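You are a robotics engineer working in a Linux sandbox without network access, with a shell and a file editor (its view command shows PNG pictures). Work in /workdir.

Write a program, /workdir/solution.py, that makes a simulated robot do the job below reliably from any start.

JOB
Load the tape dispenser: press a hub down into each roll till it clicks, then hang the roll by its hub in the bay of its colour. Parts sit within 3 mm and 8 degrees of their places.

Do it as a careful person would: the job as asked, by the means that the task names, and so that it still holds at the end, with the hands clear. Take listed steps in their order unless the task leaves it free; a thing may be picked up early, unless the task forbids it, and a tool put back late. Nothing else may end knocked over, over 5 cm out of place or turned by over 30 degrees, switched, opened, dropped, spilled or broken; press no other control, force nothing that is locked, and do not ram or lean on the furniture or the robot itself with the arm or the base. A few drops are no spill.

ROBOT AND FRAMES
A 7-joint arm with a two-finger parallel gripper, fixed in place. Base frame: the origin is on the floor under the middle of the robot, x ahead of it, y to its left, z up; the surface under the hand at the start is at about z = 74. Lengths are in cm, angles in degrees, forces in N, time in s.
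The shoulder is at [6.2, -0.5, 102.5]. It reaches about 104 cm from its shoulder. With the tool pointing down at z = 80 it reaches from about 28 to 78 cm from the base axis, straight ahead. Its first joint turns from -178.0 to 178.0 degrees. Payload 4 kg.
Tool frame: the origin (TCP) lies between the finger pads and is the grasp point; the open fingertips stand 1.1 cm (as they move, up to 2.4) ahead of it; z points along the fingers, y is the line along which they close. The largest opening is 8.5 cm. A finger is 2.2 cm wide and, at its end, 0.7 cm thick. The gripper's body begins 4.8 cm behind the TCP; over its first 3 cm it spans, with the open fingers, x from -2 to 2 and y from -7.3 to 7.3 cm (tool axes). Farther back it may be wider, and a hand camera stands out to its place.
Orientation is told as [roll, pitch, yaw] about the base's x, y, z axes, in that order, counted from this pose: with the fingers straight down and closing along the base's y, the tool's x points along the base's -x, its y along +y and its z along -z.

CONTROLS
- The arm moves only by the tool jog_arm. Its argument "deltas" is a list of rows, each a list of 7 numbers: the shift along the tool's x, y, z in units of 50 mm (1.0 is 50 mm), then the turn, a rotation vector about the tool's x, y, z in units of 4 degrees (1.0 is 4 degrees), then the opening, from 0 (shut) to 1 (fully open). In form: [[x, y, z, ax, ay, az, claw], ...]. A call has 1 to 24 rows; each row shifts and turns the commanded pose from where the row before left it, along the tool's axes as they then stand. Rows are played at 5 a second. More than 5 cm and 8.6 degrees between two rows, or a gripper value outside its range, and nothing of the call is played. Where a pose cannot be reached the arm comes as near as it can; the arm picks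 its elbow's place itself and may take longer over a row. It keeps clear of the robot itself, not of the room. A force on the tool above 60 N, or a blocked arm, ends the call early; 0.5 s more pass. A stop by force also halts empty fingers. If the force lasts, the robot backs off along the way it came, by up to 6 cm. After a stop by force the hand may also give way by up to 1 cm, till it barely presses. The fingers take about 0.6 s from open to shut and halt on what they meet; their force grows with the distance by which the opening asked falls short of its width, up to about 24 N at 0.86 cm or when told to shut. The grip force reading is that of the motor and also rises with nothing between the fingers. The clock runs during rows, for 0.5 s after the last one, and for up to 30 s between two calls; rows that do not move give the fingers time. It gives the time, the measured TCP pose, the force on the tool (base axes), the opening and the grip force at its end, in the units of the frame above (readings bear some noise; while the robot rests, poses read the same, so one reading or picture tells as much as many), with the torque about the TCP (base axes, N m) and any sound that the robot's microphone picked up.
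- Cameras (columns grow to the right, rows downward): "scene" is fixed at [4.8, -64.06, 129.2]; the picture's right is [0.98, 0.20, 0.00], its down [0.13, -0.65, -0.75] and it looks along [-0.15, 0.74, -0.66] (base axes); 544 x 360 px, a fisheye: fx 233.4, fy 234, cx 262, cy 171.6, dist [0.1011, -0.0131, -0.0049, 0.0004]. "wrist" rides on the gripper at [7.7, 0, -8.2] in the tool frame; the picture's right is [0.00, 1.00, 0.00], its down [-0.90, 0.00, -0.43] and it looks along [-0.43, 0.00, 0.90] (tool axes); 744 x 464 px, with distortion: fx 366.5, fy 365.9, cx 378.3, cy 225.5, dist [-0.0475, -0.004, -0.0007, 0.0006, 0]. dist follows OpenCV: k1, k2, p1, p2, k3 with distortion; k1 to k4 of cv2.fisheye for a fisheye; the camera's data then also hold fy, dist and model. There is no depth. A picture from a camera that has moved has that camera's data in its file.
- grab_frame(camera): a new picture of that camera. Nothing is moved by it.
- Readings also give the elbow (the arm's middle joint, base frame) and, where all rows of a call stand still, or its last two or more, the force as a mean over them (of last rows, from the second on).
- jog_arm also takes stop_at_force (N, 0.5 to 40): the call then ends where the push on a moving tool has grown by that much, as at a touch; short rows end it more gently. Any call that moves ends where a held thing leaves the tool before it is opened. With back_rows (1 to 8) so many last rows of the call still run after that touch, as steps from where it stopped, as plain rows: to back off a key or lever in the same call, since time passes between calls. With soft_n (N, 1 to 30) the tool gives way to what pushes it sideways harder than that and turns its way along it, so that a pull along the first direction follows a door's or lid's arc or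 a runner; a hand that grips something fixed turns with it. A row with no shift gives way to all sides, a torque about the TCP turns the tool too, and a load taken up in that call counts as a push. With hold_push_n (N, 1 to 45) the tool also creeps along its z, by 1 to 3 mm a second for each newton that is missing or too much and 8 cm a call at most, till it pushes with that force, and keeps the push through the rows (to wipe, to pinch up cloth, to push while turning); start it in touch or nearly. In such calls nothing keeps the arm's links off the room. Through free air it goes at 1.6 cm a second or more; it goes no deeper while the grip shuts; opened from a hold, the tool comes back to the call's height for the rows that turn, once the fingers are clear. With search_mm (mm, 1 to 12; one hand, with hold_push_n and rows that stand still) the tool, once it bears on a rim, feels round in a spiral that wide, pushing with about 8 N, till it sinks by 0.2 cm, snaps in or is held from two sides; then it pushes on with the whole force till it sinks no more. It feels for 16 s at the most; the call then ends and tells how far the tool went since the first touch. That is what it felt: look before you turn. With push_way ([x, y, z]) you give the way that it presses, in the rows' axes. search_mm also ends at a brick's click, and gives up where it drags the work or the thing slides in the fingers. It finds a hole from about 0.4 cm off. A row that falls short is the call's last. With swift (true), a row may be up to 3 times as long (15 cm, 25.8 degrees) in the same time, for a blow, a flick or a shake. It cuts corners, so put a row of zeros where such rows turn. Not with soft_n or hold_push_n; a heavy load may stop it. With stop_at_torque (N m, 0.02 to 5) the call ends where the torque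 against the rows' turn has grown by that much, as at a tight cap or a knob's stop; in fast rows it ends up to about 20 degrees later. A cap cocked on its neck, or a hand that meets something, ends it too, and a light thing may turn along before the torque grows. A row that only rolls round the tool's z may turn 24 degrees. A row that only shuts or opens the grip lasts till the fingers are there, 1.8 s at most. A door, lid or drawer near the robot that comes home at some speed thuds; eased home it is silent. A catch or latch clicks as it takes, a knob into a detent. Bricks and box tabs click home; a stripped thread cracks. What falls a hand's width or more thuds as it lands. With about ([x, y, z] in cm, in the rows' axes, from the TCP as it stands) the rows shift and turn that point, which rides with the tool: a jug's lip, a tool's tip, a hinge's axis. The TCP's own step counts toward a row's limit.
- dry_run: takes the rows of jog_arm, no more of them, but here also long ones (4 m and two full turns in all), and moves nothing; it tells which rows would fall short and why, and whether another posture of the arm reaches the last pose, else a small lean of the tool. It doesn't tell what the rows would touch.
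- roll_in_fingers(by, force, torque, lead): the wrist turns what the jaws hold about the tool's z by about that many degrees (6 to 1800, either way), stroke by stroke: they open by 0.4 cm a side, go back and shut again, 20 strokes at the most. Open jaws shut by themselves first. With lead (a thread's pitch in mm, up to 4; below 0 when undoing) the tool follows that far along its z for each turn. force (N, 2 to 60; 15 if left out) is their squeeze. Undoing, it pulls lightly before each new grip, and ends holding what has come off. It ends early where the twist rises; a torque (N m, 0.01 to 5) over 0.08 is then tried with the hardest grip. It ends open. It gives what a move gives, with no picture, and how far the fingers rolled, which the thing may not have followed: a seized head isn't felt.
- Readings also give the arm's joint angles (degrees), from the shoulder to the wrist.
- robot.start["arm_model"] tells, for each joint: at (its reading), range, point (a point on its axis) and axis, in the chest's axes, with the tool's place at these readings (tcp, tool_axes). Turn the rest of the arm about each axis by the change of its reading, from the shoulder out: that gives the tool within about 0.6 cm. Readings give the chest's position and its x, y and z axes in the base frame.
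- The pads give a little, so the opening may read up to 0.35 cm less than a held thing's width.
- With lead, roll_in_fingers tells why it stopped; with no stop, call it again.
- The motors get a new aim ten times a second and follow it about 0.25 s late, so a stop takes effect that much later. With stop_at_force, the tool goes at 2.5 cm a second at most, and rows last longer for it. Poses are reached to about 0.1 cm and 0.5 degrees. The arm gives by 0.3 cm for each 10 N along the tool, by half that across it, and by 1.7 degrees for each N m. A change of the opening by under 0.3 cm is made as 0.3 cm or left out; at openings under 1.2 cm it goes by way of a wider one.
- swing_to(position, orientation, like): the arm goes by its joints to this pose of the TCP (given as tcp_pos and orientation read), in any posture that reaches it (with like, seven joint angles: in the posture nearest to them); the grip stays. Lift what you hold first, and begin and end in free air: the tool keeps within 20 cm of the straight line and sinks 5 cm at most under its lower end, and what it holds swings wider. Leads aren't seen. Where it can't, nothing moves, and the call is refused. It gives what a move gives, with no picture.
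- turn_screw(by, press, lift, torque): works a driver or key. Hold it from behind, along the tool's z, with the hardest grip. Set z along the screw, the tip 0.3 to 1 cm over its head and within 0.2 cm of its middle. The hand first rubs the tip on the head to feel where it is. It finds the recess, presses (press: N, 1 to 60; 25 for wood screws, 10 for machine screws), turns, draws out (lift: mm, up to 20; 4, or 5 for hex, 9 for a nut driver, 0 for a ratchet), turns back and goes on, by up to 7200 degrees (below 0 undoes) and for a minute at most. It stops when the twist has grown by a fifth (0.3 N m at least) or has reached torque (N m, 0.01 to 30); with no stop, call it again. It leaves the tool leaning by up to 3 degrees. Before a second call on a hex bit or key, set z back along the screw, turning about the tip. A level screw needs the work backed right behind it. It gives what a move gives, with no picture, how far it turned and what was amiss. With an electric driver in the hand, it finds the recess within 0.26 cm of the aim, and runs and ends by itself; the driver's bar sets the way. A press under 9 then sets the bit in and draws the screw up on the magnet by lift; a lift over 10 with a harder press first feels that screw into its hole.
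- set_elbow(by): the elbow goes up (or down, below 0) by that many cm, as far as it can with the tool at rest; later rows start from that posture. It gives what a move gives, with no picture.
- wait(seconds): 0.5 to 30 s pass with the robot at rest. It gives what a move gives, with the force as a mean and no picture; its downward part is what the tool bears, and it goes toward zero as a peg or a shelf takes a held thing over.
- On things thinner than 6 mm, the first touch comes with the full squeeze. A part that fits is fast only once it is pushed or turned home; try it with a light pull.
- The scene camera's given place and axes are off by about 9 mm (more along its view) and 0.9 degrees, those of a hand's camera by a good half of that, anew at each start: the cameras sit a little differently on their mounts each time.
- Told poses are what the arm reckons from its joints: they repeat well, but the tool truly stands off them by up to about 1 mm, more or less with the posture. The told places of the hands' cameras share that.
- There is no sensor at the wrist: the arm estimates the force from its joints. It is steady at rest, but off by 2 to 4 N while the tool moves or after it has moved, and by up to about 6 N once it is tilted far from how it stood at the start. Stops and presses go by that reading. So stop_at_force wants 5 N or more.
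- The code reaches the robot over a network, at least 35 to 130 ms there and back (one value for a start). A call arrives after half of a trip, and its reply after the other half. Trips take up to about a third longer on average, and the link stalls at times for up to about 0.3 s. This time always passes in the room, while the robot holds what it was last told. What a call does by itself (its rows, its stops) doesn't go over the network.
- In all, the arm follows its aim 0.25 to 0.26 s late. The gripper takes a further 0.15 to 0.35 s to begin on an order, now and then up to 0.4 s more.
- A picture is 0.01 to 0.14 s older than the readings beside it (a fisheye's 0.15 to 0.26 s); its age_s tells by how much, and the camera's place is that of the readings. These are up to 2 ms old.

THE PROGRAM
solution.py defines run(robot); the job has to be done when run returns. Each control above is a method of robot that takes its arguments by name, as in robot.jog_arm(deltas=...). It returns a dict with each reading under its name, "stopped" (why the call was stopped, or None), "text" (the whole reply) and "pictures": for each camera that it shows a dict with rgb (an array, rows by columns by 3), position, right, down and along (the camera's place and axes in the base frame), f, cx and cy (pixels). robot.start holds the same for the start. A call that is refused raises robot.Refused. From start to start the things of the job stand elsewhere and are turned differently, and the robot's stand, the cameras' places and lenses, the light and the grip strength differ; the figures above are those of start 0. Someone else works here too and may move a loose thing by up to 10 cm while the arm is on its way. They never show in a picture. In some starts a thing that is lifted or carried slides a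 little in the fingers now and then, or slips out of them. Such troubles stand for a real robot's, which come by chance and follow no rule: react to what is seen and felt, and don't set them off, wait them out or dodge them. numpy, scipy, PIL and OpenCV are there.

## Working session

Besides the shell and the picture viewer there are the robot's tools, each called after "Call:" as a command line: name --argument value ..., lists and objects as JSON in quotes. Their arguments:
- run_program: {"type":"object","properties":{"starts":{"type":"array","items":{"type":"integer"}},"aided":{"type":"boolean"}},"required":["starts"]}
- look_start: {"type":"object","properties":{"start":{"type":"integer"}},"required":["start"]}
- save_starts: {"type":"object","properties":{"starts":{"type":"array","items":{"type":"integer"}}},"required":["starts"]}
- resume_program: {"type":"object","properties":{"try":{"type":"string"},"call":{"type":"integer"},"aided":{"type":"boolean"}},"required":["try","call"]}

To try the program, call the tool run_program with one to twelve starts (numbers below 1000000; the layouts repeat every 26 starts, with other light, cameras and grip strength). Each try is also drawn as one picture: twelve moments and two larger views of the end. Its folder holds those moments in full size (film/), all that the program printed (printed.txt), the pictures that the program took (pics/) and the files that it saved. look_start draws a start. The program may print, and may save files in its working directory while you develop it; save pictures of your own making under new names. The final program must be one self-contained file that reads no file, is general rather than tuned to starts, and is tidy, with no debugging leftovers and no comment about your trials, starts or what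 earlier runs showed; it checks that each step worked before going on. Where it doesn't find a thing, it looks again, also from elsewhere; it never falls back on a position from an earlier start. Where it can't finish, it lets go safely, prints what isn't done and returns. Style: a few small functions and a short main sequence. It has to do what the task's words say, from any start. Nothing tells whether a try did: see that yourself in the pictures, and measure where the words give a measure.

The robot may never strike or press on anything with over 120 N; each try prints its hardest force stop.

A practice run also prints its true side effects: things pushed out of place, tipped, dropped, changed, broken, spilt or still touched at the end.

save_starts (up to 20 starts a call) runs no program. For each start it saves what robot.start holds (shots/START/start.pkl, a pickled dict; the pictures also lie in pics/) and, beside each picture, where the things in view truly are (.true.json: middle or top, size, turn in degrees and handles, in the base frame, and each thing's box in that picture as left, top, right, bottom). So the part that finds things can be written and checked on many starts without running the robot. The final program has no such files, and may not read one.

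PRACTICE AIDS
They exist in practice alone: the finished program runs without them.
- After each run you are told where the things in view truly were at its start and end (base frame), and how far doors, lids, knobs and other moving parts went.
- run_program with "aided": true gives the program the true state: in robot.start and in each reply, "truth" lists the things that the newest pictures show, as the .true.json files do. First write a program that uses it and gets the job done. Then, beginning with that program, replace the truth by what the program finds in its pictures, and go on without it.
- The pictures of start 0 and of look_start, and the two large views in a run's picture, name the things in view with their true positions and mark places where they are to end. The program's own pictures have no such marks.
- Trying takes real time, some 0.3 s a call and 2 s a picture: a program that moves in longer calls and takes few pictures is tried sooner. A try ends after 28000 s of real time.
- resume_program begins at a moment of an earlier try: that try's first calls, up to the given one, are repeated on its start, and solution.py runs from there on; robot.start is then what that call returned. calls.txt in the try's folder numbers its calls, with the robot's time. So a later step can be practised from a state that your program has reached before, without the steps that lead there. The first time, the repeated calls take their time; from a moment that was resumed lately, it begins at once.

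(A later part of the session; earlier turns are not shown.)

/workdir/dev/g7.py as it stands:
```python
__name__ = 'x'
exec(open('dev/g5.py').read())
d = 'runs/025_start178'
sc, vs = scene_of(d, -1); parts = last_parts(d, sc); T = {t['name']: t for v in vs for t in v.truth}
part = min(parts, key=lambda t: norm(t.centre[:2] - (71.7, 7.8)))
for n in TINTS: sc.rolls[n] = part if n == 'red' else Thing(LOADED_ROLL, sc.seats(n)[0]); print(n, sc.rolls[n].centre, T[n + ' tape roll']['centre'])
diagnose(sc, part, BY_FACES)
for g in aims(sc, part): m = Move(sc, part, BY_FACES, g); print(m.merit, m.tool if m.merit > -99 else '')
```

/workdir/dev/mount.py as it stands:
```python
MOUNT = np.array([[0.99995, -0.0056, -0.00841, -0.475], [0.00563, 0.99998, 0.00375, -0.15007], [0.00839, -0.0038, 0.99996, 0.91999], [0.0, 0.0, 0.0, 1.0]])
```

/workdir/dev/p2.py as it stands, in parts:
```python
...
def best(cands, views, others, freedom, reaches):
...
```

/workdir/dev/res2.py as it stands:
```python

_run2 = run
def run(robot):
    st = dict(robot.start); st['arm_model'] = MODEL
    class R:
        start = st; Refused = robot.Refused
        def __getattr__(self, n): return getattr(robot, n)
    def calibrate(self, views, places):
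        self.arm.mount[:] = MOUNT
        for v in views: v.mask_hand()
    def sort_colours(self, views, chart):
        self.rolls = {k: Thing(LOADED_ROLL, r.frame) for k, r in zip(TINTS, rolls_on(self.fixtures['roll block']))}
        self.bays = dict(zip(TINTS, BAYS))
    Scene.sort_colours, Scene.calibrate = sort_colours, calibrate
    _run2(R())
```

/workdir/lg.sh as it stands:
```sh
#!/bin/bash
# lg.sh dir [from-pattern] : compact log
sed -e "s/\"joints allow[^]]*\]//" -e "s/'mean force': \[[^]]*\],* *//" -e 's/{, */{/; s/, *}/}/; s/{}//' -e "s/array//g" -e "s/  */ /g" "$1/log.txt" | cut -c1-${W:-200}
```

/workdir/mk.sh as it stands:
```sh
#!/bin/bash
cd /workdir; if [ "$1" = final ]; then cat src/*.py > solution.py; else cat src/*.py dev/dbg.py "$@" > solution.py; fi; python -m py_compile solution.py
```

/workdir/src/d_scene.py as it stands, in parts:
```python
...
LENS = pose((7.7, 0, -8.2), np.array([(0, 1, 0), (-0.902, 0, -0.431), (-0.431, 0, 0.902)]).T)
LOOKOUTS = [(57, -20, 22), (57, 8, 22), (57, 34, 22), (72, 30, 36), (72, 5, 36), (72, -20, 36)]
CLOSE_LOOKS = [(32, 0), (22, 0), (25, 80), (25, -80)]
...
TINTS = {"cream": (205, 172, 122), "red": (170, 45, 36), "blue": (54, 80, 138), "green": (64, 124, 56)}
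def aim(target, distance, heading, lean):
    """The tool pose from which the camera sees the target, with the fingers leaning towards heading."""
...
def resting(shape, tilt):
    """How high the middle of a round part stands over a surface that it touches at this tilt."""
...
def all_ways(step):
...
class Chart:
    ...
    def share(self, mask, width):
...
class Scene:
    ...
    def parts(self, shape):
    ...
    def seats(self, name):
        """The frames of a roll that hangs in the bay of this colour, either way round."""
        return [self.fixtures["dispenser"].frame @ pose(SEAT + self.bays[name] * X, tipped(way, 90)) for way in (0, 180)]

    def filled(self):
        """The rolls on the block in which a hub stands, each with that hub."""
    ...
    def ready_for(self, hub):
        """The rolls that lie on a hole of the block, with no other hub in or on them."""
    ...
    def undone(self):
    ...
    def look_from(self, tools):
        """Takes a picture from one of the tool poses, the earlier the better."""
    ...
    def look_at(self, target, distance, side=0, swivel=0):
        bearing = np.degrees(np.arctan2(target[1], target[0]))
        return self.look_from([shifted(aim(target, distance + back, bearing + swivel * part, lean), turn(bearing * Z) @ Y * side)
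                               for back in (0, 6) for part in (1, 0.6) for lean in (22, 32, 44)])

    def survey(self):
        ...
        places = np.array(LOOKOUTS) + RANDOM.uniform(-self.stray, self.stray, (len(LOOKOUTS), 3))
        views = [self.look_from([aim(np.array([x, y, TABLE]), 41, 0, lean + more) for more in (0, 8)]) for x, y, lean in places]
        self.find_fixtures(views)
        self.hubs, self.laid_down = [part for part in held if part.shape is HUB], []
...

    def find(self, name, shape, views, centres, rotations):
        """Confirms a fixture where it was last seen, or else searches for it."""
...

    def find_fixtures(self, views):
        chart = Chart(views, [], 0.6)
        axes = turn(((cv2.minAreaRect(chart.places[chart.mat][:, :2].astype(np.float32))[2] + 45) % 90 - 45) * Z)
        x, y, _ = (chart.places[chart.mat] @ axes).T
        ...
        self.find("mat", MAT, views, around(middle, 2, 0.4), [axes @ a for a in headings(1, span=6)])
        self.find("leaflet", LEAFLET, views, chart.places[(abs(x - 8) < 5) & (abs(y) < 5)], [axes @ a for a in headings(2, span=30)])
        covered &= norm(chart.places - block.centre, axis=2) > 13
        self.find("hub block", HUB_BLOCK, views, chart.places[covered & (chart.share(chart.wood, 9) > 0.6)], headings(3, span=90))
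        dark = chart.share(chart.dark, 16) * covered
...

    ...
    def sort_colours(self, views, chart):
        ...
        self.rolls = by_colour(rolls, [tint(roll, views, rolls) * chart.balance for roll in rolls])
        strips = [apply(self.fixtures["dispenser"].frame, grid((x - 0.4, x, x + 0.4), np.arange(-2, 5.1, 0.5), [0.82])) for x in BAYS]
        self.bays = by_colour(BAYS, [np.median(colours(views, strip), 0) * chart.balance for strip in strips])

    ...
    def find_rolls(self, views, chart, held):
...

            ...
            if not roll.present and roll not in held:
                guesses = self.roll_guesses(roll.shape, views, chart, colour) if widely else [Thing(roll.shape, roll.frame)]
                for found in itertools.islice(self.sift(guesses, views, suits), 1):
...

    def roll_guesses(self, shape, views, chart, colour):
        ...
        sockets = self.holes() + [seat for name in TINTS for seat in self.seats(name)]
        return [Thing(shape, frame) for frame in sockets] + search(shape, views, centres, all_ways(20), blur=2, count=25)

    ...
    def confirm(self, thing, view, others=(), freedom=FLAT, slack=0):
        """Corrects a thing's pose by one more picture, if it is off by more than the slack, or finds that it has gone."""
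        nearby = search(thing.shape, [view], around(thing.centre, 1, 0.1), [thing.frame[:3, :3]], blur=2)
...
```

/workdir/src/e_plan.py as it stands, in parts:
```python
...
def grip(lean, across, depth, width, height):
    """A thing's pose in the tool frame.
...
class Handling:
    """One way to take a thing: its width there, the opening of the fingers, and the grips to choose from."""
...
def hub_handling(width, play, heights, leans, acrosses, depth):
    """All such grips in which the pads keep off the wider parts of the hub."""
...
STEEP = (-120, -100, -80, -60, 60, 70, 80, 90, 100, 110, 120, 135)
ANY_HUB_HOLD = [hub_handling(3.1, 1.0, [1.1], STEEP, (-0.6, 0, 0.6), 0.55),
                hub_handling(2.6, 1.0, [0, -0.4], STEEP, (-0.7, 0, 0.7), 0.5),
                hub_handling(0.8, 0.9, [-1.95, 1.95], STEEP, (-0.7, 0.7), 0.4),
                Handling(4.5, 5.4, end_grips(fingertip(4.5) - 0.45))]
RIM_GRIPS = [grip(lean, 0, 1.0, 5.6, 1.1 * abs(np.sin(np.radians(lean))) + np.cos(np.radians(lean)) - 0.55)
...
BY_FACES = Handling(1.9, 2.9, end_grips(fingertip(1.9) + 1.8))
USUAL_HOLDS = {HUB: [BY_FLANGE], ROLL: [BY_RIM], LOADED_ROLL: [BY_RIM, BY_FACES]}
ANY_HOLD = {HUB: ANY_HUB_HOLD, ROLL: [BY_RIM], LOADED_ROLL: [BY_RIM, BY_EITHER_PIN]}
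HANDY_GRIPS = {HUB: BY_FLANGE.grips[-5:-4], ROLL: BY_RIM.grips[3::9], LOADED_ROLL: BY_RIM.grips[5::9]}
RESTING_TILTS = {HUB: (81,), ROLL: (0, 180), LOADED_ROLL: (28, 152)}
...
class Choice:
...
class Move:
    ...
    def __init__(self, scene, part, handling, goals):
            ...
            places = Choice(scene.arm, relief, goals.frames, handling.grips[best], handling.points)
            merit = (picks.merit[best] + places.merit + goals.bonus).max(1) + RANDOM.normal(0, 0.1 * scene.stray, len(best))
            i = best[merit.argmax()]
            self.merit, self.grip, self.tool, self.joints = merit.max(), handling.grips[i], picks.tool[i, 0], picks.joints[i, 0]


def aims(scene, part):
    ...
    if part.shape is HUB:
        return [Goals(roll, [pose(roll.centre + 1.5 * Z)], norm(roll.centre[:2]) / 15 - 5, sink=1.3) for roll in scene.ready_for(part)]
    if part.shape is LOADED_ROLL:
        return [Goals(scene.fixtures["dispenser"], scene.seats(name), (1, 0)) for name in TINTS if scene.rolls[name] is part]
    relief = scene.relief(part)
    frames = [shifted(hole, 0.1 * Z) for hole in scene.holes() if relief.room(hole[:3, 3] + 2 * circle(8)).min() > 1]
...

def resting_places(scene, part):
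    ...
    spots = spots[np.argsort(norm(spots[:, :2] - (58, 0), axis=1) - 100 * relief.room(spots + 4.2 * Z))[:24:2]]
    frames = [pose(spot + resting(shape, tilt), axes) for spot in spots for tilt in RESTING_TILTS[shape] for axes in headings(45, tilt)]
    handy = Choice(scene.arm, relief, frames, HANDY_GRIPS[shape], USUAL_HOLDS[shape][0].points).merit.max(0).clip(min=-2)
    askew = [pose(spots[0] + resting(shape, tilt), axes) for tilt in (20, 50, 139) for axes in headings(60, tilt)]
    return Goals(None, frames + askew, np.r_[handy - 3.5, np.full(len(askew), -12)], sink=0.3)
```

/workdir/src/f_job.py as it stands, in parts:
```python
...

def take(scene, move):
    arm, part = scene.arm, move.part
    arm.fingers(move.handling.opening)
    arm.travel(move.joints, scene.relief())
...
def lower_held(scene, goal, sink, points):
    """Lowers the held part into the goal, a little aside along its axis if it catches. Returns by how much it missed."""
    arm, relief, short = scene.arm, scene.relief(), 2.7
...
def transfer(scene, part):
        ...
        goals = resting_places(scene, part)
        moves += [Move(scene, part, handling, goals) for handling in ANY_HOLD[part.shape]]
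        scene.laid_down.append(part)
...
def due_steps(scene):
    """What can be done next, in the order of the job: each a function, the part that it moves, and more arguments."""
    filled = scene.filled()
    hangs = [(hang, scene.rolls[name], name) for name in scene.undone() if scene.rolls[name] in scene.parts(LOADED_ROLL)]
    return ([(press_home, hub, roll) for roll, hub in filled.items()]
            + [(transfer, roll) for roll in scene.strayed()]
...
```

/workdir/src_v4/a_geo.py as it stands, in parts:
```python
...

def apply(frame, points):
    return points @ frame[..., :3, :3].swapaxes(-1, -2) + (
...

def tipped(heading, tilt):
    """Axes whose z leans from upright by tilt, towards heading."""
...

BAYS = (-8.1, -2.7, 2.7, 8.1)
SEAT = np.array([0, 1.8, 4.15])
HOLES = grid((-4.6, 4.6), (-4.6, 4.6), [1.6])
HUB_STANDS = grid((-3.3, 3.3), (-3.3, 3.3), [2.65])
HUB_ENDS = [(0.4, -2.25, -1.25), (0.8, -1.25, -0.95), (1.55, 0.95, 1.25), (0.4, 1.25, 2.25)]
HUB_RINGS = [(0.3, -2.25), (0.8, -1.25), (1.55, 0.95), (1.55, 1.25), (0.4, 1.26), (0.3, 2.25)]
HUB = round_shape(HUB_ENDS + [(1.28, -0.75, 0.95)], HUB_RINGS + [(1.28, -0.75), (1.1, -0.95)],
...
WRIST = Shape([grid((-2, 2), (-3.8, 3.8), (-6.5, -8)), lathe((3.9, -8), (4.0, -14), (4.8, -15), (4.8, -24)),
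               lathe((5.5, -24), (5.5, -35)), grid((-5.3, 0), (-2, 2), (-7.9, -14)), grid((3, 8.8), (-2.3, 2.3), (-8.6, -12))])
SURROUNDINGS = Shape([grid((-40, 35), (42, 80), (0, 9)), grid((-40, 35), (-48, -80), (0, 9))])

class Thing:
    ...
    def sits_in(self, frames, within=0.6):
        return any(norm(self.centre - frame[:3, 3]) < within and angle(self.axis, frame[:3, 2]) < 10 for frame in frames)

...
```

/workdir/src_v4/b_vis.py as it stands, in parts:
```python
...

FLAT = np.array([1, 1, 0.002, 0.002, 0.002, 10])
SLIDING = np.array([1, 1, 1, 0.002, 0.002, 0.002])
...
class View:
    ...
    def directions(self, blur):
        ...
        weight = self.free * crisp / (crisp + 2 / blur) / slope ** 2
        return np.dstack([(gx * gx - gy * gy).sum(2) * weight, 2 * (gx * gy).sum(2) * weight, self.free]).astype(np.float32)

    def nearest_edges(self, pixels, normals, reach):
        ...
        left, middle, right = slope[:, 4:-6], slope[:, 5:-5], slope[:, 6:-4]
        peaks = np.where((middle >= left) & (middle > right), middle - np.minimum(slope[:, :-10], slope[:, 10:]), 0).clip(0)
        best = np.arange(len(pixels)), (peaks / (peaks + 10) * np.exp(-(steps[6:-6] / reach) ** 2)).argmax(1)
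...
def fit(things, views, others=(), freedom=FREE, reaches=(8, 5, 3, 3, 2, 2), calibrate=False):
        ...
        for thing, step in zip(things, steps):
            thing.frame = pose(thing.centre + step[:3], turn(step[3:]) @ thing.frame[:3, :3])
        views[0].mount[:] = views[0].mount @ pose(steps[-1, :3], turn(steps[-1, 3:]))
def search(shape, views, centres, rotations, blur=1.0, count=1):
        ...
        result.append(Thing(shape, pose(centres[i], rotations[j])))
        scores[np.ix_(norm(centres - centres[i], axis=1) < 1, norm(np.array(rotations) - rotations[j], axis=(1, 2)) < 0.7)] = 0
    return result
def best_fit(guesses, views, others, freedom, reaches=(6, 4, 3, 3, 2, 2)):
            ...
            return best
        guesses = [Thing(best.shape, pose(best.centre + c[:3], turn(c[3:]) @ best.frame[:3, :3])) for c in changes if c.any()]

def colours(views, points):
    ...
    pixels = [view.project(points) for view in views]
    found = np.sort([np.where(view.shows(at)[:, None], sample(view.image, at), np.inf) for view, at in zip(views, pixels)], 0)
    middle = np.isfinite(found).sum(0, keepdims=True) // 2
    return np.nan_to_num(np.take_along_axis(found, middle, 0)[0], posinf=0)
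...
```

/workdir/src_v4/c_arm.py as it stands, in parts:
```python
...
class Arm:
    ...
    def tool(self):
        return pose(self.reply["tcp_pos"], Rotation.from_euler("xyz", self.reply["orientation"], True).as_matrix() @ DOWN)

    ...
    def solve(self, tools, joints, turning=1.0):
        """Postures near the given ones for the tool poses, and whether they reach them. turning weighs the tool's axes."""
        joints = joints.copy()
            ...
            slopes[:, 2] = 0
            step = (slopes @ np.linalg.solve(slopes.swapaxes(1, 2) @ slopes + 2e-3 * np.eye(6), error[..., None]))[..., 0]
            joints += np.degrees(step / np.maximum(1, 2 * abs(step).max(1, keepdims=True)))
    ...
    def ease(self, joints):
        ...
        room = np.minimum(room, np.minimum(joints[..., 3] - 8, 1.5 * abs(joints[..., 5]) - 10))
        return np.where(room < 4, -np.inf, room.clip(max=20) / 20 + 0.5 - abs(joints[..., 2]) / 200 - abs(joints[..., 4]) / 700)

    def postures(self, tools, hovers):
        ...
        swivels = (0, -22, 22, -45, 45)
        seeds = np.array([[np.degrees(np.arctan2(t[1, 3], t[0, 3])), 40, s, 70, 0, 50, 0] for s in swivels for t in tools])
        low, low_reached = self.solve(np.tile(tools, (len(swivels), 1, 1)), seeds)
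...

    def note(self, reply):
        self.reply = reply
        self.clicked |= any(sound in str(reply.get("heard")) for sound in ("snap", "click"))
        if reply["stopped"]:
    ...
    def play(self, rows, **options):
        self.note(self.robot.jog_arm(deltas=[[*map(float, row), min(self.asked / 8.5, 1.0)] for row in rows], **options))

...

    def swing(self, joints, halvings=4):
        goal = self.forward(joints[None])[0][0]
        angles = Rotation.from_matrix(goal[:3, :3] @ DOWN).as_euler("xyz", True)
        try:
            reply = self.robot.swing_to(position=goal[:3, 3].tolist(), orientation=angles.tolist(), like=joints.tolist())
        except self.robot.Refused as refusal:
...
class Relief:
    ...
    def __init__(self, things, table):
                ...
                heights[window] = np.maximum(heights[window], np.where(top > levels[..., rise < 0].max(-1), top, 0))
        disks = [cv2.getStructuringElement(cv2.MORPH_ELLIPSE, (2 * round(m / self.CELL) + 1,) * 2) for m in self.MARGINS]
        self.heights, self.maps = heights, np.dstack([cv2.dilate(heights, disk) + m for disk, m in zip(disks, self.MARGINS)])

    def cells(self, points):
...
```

```bash
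cd /workdir && cat > /tmp/tidy.py <<'EOF'
import glob, re
def sub(p, pairs):
    s = open(p).read()
    for a, b in pairs:
        assert s.count(a) == 1, (p, s.count(a), a)
        s = s.replace(a, b)
    open(p, 'w').write(s)
sub('src/a_geo.py', [
('''lathe((5.5, -24), (5.5, -35)), grid((-5.3, 0), (-2, 2), (-7.9, -14)), grid((3, 8.8), (-2.3, 2.3), (-8.6, -12))])''',
 '''lathe((5.5, -24), (5.5, -35)), grid((-5.3, 0), (-2, 2), (-7.9, -14)),
               grid((3, 8.8), (-2.3, 2.3), (-8.6, -12))])'''),
('''        return any(norm(self.centre - frame[:3, 3]) < within and angle(self.axis, frame[:3, 2]) < 10 for frame in frames)''',
 '''        return any(norm(self.centre - f[:3, 3]) < within and angle(self.axis, f[:3, 2]) < 10 for f in frames)'''),
('''BAYS = (-8.1, -2.7, 2.7, 8.1)
''', '''# Places on the dispenser and the two blocks, each in that thing's own frame.
BAYS = (-8.1, -2.7, 2.7, 8.1)
'''),
('''HUB_ENDS = [(0.4''', '''
HUB_ENDS = [(0.4'''),
('''SURROUNDINGS = Shape(''', '''
# Room that is left to whatever stands on either side of the mat, in the mat's frame.
SURROUNDINGS = Shape('''),
])
sub('src/b_vis.py', [
('''FLAT = np.array(''', '''# How freely a fit may shift a thing along, and turn it about, x, y and z.
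FLAT = np.array('''),
('''        return np.dstack([(gx * gx - gy * gy).sum(2) * weight, 2 * (gx * gy).sum(2) * weight, self.free]).astype(np.float32)''',
 '''        cosine, sine = (gx * gx - gy * gy).sum(2), 2 * (gx * gy).sum(2)
        return np.dstack([cosine * weight, sine * weight, self.free]).astype(np.float32)'''),
('''        peaks = np.where((middle >= left) & (middle > right), middle - np.minimum(slope[:, :-10], slope[:, 10:]), 0).clip(0)''',
 '''        background = np.minimum(slope[:, :-10], slope[:, 10:])
        peaks = np.where((middle >= left) & (middle > right), middle - background, 0).clip(0)'''),
('''        scores[np.ix_(norm(centres - centres[i], axis=1) < 1, norm(np.array(rotations) - rotations[j], axis=(1, 2)) < 0.7)] = 0''',
 '''        alike = norm(np.array(rotations) - rotations[j], axis=(1, 2)) < 0.7
        scores[np.ix_(norm(centres - centres[i], axis=1) < 1, alike)] = 0'''),
('''        guesses = [Thing(best.shape, pose(best.centre + c[:3], turn(c[3:]) @ best.frame[:3, :3])) for c in changes if c.any()]''',
 '''        guesses = [Thing(best.shape, nudged(best.frame, change)) for change in changes if change.any()]'''),
('''            thing.frame = pose(thing.centre + step[:3], turn(step[3:]) @ thing.frame[:3, :3])''',
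 '''            thing.frame = nudged(thing.frame, step)'''),
('''    found = np.sort([np.where(view.shows(at)[:, None], sample(view.image, at), np.inf) for view, at in zip(views, pixels)], 0)''',
 '''    found = np.sort([np.where(view.shows(at)[:, None], sample(view.image, at), np.inf)
                     for view, at in zip(views, pixels)], 0)'''),
])
sub('src/a_geo.py', [('''def apply(frame, points):''', '''def nudged(frame, change):
    """The frame shifted by the first three numbers of the change, and turned about its origin by the last three."""
    return pose(frame[:3, 3] + change[:3], turn(change[3:]) @ frame[:3, :3])


def apply(frame, points):''')])
sub('src/c_arm.py', [
('''        return pose(self.reply["tcp_pos"], Rotation.from_euler("xyz", self.reply["orientation"], True).as_matrix() @ DOWN)''',
 '''        axes = Rotation.from_euler("xyz", self.reply["orientation"], degrees=True).as_matrix()
        return pose(self.reply["tcp_pos"], axes @ DOWN)'''),
('''"""Postures near the given ones for the tool poses, and whether they reach them. turning weighs the tool's axes."""''',
 '''"""Postures near the given ones for the tool poses, and whether they reach them. turning weighs the axes."""'''),
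('''            step = (slopes @ np.linalg.solve(slopes.swapaxes(1, 2) @ slopes + 2e-3 * np.eye(6), error[..., None]))[..., 0]''',
 '''            damped = slopes.swapaxes(1, 2) @ slopes + 2e-3 * np.eye(6)
            step = (slopes @ np.linalg.solve(damped, error[..., None]))[..., 0]'''),
('''        return np.where(room < 4, -np.inf, room.clip(max=20) / 20 + 0.5 - abs(joints[..., 2]) / 200 - abs(joints[..., 4]) / 700)''',
 '''        twisted = abs(joints[..., 2]) / 200 + abs(joints[..., 4]) / 700
        return np.where(room < 4, -np.inf, room.clip(max=20) / 20 + 0.5 - twisted)'''),
('''        seeds = np.array([[np.degrees(np.arctan2(t[1, 3], t[0, 3])), 40, s, 70, 0, 50, 0] for s in swivels for t in tools])''',
 '''        seeds = np.array([[bearing_of(tool[:3, 3]), 40, swivel, 70, 0, 50, 0] for swivel in swivels for tool in tools])'''),
('''        self.note(self.robot.jog_arm(deltas=[[*map(float, row), min(self.asked / 8.5, 1.0)] for row in rows], **options))''',
 '''        claw = min(self.asked / 8.5, 1.0)
        self.note(self.robot.jog_arm(deltas=[[*map(float, row), claw] for row in rows], **options))'''),
('''        angles = Rotation.from_matrix(goal[:3, :3] @ DOWN).as_euler("xyz", True)
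''', '''        angles = Rotation.from_matrix(goal[:3, :3] @ DOWN).as_euler("xyz", degrees=True).tolist()
'''),
('orientation=angles.tolist(), ', 'orientation=angles, '),
('''    def swing(self, joints, halvings=4):
''', '''    def swing(self, joints, halvings=4):
        """Goes to a posture by the joints, in shorter legs if the robot asks for that."""
'''),
('''    def note(self, reply):
''', '''    def note(self, reply):
        """Keeps a reply, listens for a hub's click and checks that a held part is still there."""
'''),
('''        disks = [cv2.getStructuringElement(cv2.MORPH_ELLIPSE, (2 * round(m / self.CELL) + 1,) * 2) for m in self.MARGINS]
        self.heights, self.maps = heights, np.dstack([cv2.dilate(heights, disk) + m for disk, m in zip(disks, self.MARGINS)])
''', '''        self.heights = heights
        self.maps = np.dstack([self.grown(margin) for margin in self.MARGINS])

    def grown(self, margin):
        disk = cv2.getStructuringElement(cv2.MORPH_ELLIPSE, (2 * round(margin / self.CELL) + 1,) * 2)
        return cv2.dilate(self.heights, disk) + margin
'''),
])
sub('src/a_geo.py', [('''def tipped(heading, tilt):''', '''def bearing_of(point):
    return np.degrees(np.arctan2(point[1], point[0]))


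def tipped(heading, tilt):''')])
sub('src/d_scene.py', [
('''LOOKOUTS = [''', '''# The spots (x, y) at which the camera is aimed to cover the table, each with the lean of the fingers.
LOOKOUTS = ['''),
('''        return [self.fixtures["dispenser"].frame @ pose(SEAT + self.bays[name] * X, tipped(way, 90)) for way in (0, 180)]''',
 '''        seat = SEAT + self.bays[name] * X
        return [self.fixtures["dispenser"].frame @ pose(seat, tipped(way, 90)) for way in (0, 180)]'''),
('''        bearing = np.degrees(np.arctan2(target[1], target[0]))
        return self.look_from([shifted(aim(target, distance + back, bearing + swivel * part, lean), turn(bearing * Z) @ Y * side)
''', '''        bearing = bearing_of(target)
        aside = turn(bearing * Z) @ Y * side
        return self.look_from([shifted(aim(target, distance + back, bearing + swivel * part, lean), aside)
'''),
('''        views = [self.look_from([aim(np.array([x, y, TABLE]), 41, 0, lean + more) for more in (0, 8)]) for x, y, lean in places]''',
 '''        views = [self.look_from([aim(np.array([x, y, TABLE]), 41, 0, lean + more) for more in (0, 8)])
                 for x, y, lean in places]'''),
('''        self.find("leaflet", LEAFLET, views, chart.places[(abs(x - 8) < 5) & (abs(y) < 5)], [axes @ a for a in headings(2, span=30)])''',
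 '''        far_middle = chart.places[(abs(x - 8) < 5) & (abs(y) < 5)]
        self.find("leaflet", LEAFLET, views, far_middle, [axes @ a for a in headings(2, span=30)])'''),
('''        self.find("hub block", HUB_BLOCK, views, chart.places[covered & (chart.share(chart.wood, 9) > 0.6)], headings(3, span=90))''',
 '''        wooden = chart.places[covered & (chart.share(chart.wood, 9) > 0.6)]
        self.find("hub block", HUB_BLOCK, views, wooden, headings(3, span=90))'''),
('''        strips = [apply(self.fixtures["dispenser"].frame, grid((x - 0.4, x, x + 0.4), np.arange(-2, 5.1, 0.5), [0.82])) for x in BAYS]''',
 '''        floor = grid((-0.4, 0, 0.4), np.arange(-2, 5.1, 0.5), [0.82])
        strips = [apply(self.fixtures["dispenser"].frame, floor + x * X) for x in BAYS]'''),
('''                guesses = self.roll_guesses(roll.shape, views, chart, colour) if widely else [Thing(roll.shape, roll.frame)]''',
 '''                last_seen = [Thing(roll.shape, roll.frame)]
                guesses = self.roll_guesses(roll.shape, views, chart, colour) if widely else last_seen'''),
('''        return [Thing(shape, frame) for frame in sockets] + search(shape, views, centres, all_ways(20), blur=2, count=25)''',
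 '''        lying = search(shape, views, centres, all_ways(20), blur=2, count=25)
        return [Thing(shape, frame) for frame in sockets] + lying'''),
('''"""Corrects a thing's pose by one more picture, if it is off by more than the slack, or finds that it has gone."""''',
 '''"""Corrects a thing's pose by one more picture, if it is off by more than the slack, or finds it gone."""'''),
('''    def find_fixtures(self, views):
''', '''    def find_fixtures(self, views):
        """Finds the mat by its colour, and then the two blocks, the leaflet and the dispenser on it."""
'''),
])
sub('src/e_plan.py', [
('''            merit = (picks.merit[best] + places.merit + goals.bonus).max(1) + RANDOM.normal(0, 0.1 * scene.stray, len(best))
''', '''            merit = (picks.merit[best] + places.merit + goals.bonus).max(1)
            merit += RANDOM.normal(0, 0.1 * scene.stray, len(best))
'''),
('''            self.merit, self.grip, self.tool, self.joints = merit.max(), handling.grips[i], picks.tool[i, 0], picks.joints[i, 0]''',
 '''            self.merit, self.grip = merit.max(), handling.grips[i]
            self.tool, self.joints = picks.tool[i, 0], picks.joints[i, 0]'''),
('''norm(roll.centre[:2]) / 15 - 5, sink=1.3) for roll in scene.ready_for(part)]''', '''norm(roll.centre[:2]) / 15 - 5, sink=1.3)
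                for roll in scene.ready_for(part)]'''),
('''        return [Goals(scene.fixtures["dispenser"], scene.seats(name), (1, 0)) for name in TINTS if scene.rolls[name] is part]''',
 '''        return [Goals(scene.fixtures["dispenser"], scene.seats(name), (1, 0))
                for name, roll in scene.rolls.items() if roll is part]'''),
('''    frames = [pose(spot + resting(shape, tilt), axes) for spot in spots for tilt in RESTING_TILTS[shape] for axes in headings(45, tilt)]
    handy = Choice(scene.arm, relief, frames, HANDY_GRIPS[shape], USUAL_HOLDS[shape][0].points).merit.max(0).clip(min=-2)
''', '''    frames = [pose(spot + resting(shape, tilt), axes)
              for spot in spots for tilt in RESTING_TILTS[shape] for axes in headings(45, tilt)]
    handy = Choice(scene.arm, relief, frames, HANDY_GRIPS[shape], USUAL_HOLDS[shape][0].points).merit.max(0)
'''),
('np.r_[handy - 3.5, ', 'np.r_[handy.clip(min=-2) - 3.5, '),
('ANY_HUB_HOLD = [hub_handling(3.1, 1.0, [1.1], STEEP, (-0.6, 0, 0.6), 0.55),\n                hub_handling(2.6, 1.0, [0, -0.4], STEEP, (-0.7, 0, 0.7), 0.5),\n                hub_handling(0.8, 0.9, [-1.95, 1.95], STEEP, (-0.7, 0.7), 0.4),\n                Handling(',
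 'HUB_HOLDS = [hub_handling(3.1, 1.0, [1.1], STEEP, (-0.6, 0, 0.6), 0.55),\n             hub_handling(2.6, 1.0, [0, -0.4], STEEP, (-0.7, 0, 0.7), 0.5),\n             hub_handling(0.8, 0.9, [-1.95, 1.95], STEEP, (-0.7, 0.7), 0.4),\n             Handling('),
('ANY_HOLD = {HUB: ANY_HUB_HOLD', 'REGRIP_HOLDS = {HUB: HUB_HOLDS'),
('USUAL_HOLDS = {', '\n# The usual holds bring a part straight to its place; the others only lay it down for a better grip.\nUSUAL_HOLDS = {'),
])
sub('src/f_job.py', [
('ANY_HOLD[', 'REGRIP_HOLDS['),
('"""Lowers the held part into the goal, a little aside along its axis if it catches. Returns by how much it missed."""',
 '"""Lowers the held part into the goal, a little aside if it catches. Returns by how much it fell short."""'),
('''    filled = scene.filled()
    hangs = [(hang, scene.rolls[name], name) for name in scene.undone() if scene.rolls[name] in scene.parts(LOADED_ROLL)]
''', '''    filled, loaded = scene.filled(), scene.parts(LOADED_ROLL)
    hangs = [(hang, scene.rolls[name], name) for name in scene.undone() if scene.rolls[name] in loaded]
'''),
('''def take(scene, move):
''', '''def take(scene, move):
    """Goes over the part, checks that it is still there, grips it and lifts it."""
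'''),
])
files = sorted(glob.glob('src/*.py'))
for f in files:
    s = open(f).read().strip('\n') + '\n'
    open(f, 'w').write(s if f == files[0] else '\n\n' + s)
EOF
cp -r src src_v5 && python /tmp/tidy.py && ./mk.sh final && awk 'length > 120 {print FILENAME": "FNR": "$0}' solution.py; wc -l solution.py; grep -n -B3 -A1 "^# -----" solution.py | cut -c1-90 | head -60; python -c "import solution; print('ok')"; sed -i 's/ANY_HOLD/REGRIP_HOLDS/' dev/g5.py dev/g6.py; python dev/g7.py | tail -5
```

```text
1409 solution.py
29-    """The arm cannot get to where it would have to be."""
30-
31-
32:# ---------------------------------------------------------------- poses
33-
--
91-    return np.linspace(start, end, 2 * count + 1)[1::2]
92-
93-
94:# ---------------------------------------------------------------- shapes of the parts 
95-
--
283-        return self.shape.hides(apply(back, eye), apply(back, points), margin)
284-
285-
286:# ---------------------------------------------------------------- seeing
287-
--
462-    return np.median(np.vstack([np.zeros(3), *found]), 0)
463-
464-
465:# ---------------------------------------------------------------- the arm
466-
--
615-        return View(picture, [Thing(finger_shape(self.opening), self.tool), *held], se
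616-
617-
618:# ---------------------------------------------------------------- keeping clear
619-
--
700-    raise Setback("no clear way was found")
701-
702-
703:# ---------------------------------------------------------------- finding the things
704-
--
1031-        raise Setback("a thing is not where it should be")
1032-
1033-
1034:# ---------------------------------------------------------------- choosing grips
1035-
--
1170-    return Goals(None, frames + askew, np.r_[handy.clip(min=-2) - 3.5, np.full(len(as
1171-
1172-
1173:# ---------------------------------------------------------------- taking and setting
1174-
--
1311-    return True
1312-
1313-
1314:# ---------------------------------------------------------------- the job
1315-
ok
  w1.9 tilt<0.45: cand 102 tips 47 room 46 reach 60 both 30 best room 3
5.785113155883191 [[ 0.95 -0.22  0.23 71.27]
 [-0.23 -0.97  0.02  7.64]
 [ 0.22 -0.07 -0.97 82.64]
 [ 0.    0.    0.    1.  ]]
```

```bash
cd /workdir && ./mk.sh dev/model.py dev/mount.py dev/res2.py
```

```text
(no output)
```

Call:
resume_program --try "025_start178" --call 467 --aided true

```text
start 178: the program ran to its end; ended at 1337 s after 95 calls; force stops 0; side effects: none; picture: runs/027_start178/film.png
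truly, at the start (base frame, cm): tape dispenser middle [67.9, 6.3, 77.1], turned 167.0 degrees; cream tape roll middle [73.7, 28.9, 77.1], turned -91.0 degrees; red tape roll middle [64.5, 29.1, 77.1], turned -91.0 degrees; blue tape roll middle [73.5, 19.7, 77.1], turned -91.0 degrees; green tape roll middle [64.3, 19.9, 77.1], turned -91.0 degrees; tape hub middle [60.1, -11.4, 75.9], turned 170.0 degrees; tape hub middle [58.1, -27.1, 75.9], turned -106.0 degrees; tape hub middle [76.0, -17.4, 75.9], turned -120.0 degrees; tape hub middle [75.3, -24.8, 76.3], turned 26.0 degrees; roll block middle [69.0, 24.4, 75.4], turned -91.0 degrees; green craft board middle [76.5, 1.7, 74.3], turned -91.0 degrees
truly, at the end (base frame, cm): tape dispenser middle [68.0, 6.3, 77.1], turned 167.0 degrees; cream tape roll middle [75.5, 2.7, 78.8], turned 77.0 degrees; red tape roll middle [70.2, 4.0, 78.8], turned 77.0 degrees; blue tape roll middle [64.9, 5.1, 78.8], turned 77.0 degrees; green tape roll middle [59.7, 6.3, 78.8], turned -103.0 degrees; tape hub middle [75.5, 2.7, 78.8], turned 77.0 degrees; tape hub middle [64.9, 5.1, 78.8], turned 77.0 degrees; tape hub middle [70.2, 4.0, 78.8], turned 77.0 degrees; tape hub middle [59.7, 6.3, 78.8], turned -103.0 degrees; roll block middle [68.9, 24.4, 75.4], turned -92.0 degrees; green craft board middle [76.5, 1.7, 74.3], turned -91.0 degrees; dispenser leaflet middle [94.1, 1.3, 87.9], turned -91.0 degrees; hub block middle [68.0, -20.1, 75.3], turned -91.0 degrees
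Looking again: the thing is not in the fingers.
All four rolls hang in their bays.
```

```bash
cd /workdir && W=190 ./lg.sh runs/027_start178 | grep -v -E " off | look " | sed -n '/> transfer/,$p' | grep -v "survey" | head -60
```

```text
[1164] > transfer
[1164] move w5.6 merit 5.0 lean -100 [64.99 5.09 78.75]
[1164] move w1.9 merit 5.7 lean 180 [64.99 5.09 78.75]
[1164] > take
[1196] #21 jog 2 [67.96, 15.52, 87.73] F [2.6, 0.1, -3.2] w 2.93 
[1201] fit LOADED_ROLL view 9 share 0.83 [64.96 5.16 79.03] [-0.97 0.22 -0.1 ] moved [-0.02 0.02 0. ] 0.4 ('err', ([0.06, 0.06, 0.03]))
[1201] > lower
[1204] #24 jog 8 12 [64.08, 4.76, 86.43] F [0.1, 0.1, -2.7] w 2.93 
[1208] #25 jog 22 8 [64.47, 4.68, 83.13] F [-0.4, 1.4, -0.3] w 2.93 
[1208] < lower -0.09
[1210] #26 jog 2 [64.45, 4.66, 83.16] F [-0.2, 1.0, 0.0] w 1.92 
[1211] #27 jog 9 [64.49, 4.71, 86.5] F [0.7, -0.6, -3.1] w 0.89 {'stopped': 'stopped in row 5: the held thing left the tool; the commanded pose is now the measured one'}
[1211] SETBACK the thing is not in the fingers
[1211] > back_off
[1213] #28 jog 7 [63.79, 4.92, 93.47] F [0.5, -0.1, -2.9] w 0.89 
[1215] #29 jog 2 [63.79, 4.9, 93.44] F [0.5, -0.1, -3.0] w 8.52 
[1236] #42 jog 2 [63.22, -19.16, 103.17] F [1.5, 0.1, -2.3] w 8.52 
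[1243] fit LOADED_ROLL view 18 share 0.85 [71.69 7.84 78.38] [0.23 0.97 0.07] moved [-0.01 -0.04 0.03] 178.3 ('err', ([ 0.09, -0.06, -0.02]))
[1243] fit LOADED_ROLL view 18 share 0.72 [71.69 7.84 78.37] [-0.23 -0.97 -0.07] moved [-0. -0.01 -0. ] 0.1 ('err', ([ 0.09, -0.06, -0.03]))
[1250] #49 jog 2 [67.97, 15.49, 87.84] F [2.6, 0.1, -0.8] w 8.52 
[1257] fit LOADED_ROLL view 21 share 0.86 [64.99 5.09 78.8 ] [-0.97 0.22 0. ] moved [-0.16 0.01 -0.01] 5.5 ('err', ([ 0.09, -0.01, 0. ]))
[1257] fit LOADED_ROLL view 21 share 0.80 [65.01 5.08 78.8 ] [ 0.98 -0.22 0. ] moved [ 0.01 -0.01 -0.01] 0.4 ('err', ([ 0.11, -0.02, -0. ]))
[1257] > hang red
[1257] > transfer
[1257] move w1.9 merit 6.0 lean 180 [70.26 3.93 78.75]
[1257] > take
[1266] #56 jog 2 [61.5, 12.82, 88.32] F [2.2, -0.4, -2.3] w 2.88 
[1268] fit LOADED_ROLL view 22 share 0.86 [71.63 7.86 78.38] [0.22 0.97 0.07] moved [-0.06 0.02 0. ] 0.1 ('err', ([ 0.03, -0.04, -0.02]))
[1268] > lower
[1271] #59 jog 8 12 [70.41, 7.64, 85.64] F [0.6, -0.4, -1.9] w 2.88 
[1276] #60 jog 22 8 [70.4, 7.78, 82.59] F [0.6, 0.5, -3.1] w 2.88 
[1276] < lower 0.1
[1277] #61 jog 2 [70.39, 7.79, 82.61] F [1.7, -0.4, -2.3] w 1.87 
[1280] #62 jog 9 [70.42, 7.82, 89.6] F [1.4, 0.8, -2.7] w 1.87 
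[1280] > set_down
[1280] > deliver
[1280] carry [70. 8. 90.] [70. 3. 90.] min [70. 3. 90.] max [70. 8. 90.] 4 0.0s
[1288] fit LOADED_ROLL view 23 share 0.84 [70.32 4.06 85.58] [-0.98 0.22 -0. ] moved [ 0.01 0.17 -0.18] 0.0 ('err', ([ 0.02, -0.04, -0.02]))
[1288] held LOADED_ROLL view 23 seen 102/102/154 share 0.86 shift [ 0.16 -0.03 0.18] 0.5 ('err', ([ 0.01, -0.04, -0.02]))
[1288] fit DISPENSER view 23 share 0.59 [68. 6.27 74.6 ] [-0. 0. 1.] moved [-0.01 -0. 0. ] 0.0 ('err', ([ 0. , -0.03, -2.5 ]))
[1288] > seat
[1288] > lower_held 0
[1291] #68 jog 8 12 [70.12, 3.19, 86.12] F [1.0, 0.2, -2.6] w 1.87 
[1291] fit LOADED_ROLL view 24 share 0.83 [70.3 3.97 81.8 ] [-0.98 0.22 0. ] moved [0.01 0.01 0.06] 0.0 ('err', ([ 0.1 , -0.03, -0. ]))
[1291] held LOADED_ROLL view 24 seen 110/110/153 share 0.85 shift [ 0.01 0.01 -0.06] 0.3 ('err', ([ 0.1 , -0.03, -0. ]))
[1292] #70 jog 1 [70.11, 3.19, 86.13] F [0.9, 0.2, -2.4] w 1.87 
[1297] #71 jog 21 8 [70.07, 3.16, 83.15] F [-0.3, 0.3, -1.5] w 1.87 
[1297] < lower_held 0.08
[1297] < seat 1.0
[1298] #72 jog 2 [70.06, 3.16, 83.15] F [-0.4, 0.4, -1.7] w 3.17 
[1298] > back_off
[1300] #73 jog 7 [70.03, 3.22, 90.15] F [0.0, 0.8, -3.0] w 3.17 
[1300] < deliver 1.0
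[1300] < transfer 1.0
[1305] fit LOADED_ROLL view 25 share 0.83 [70.23 3.95 78.72] [-0.98 0.22 0.02] moved [-0.03 0.02 -0.03] 1.0 ('err', ([ 0.03, -0.05, -0.08]))
[1305] < hang 1.0
[1305] > back_off
[1308] #76 jog 2 [67.56, 3.82, 90.24] F [2.1, -0.4, -1.5] w 8.47 
[1331] #89 jog 2 [63.78, -18.26, 103.17] F [1.6, 0.3, -1.9] w 8.47 
[1337] fit LOADED_ROLL view 34 share 0.84 [65. 5.08 78.8 ] [-0.97 0.23 0. ] moved [-0.13 -0.01 0. ] 5.5 ('err', ([ 0.1 , -0.02, -0. ]))
```

```bash
cd /workdir && ./mk.sh final && cp solution.py final_v1.py && grep -n -E "truth|open\(|pickle|print\(" solution.py; md5sum solution.py
```

```text
1403:                return print("All four rolls hang in their bays.")
1407:            print(f"Looking again: {setback}.")
1409:    print("Not done:", ", ".join(f"hanging the {name} roll" for name in scene.undone()) or "the final check")
21b4bfa4474067c17103d1ed78a82264  solution.py
```

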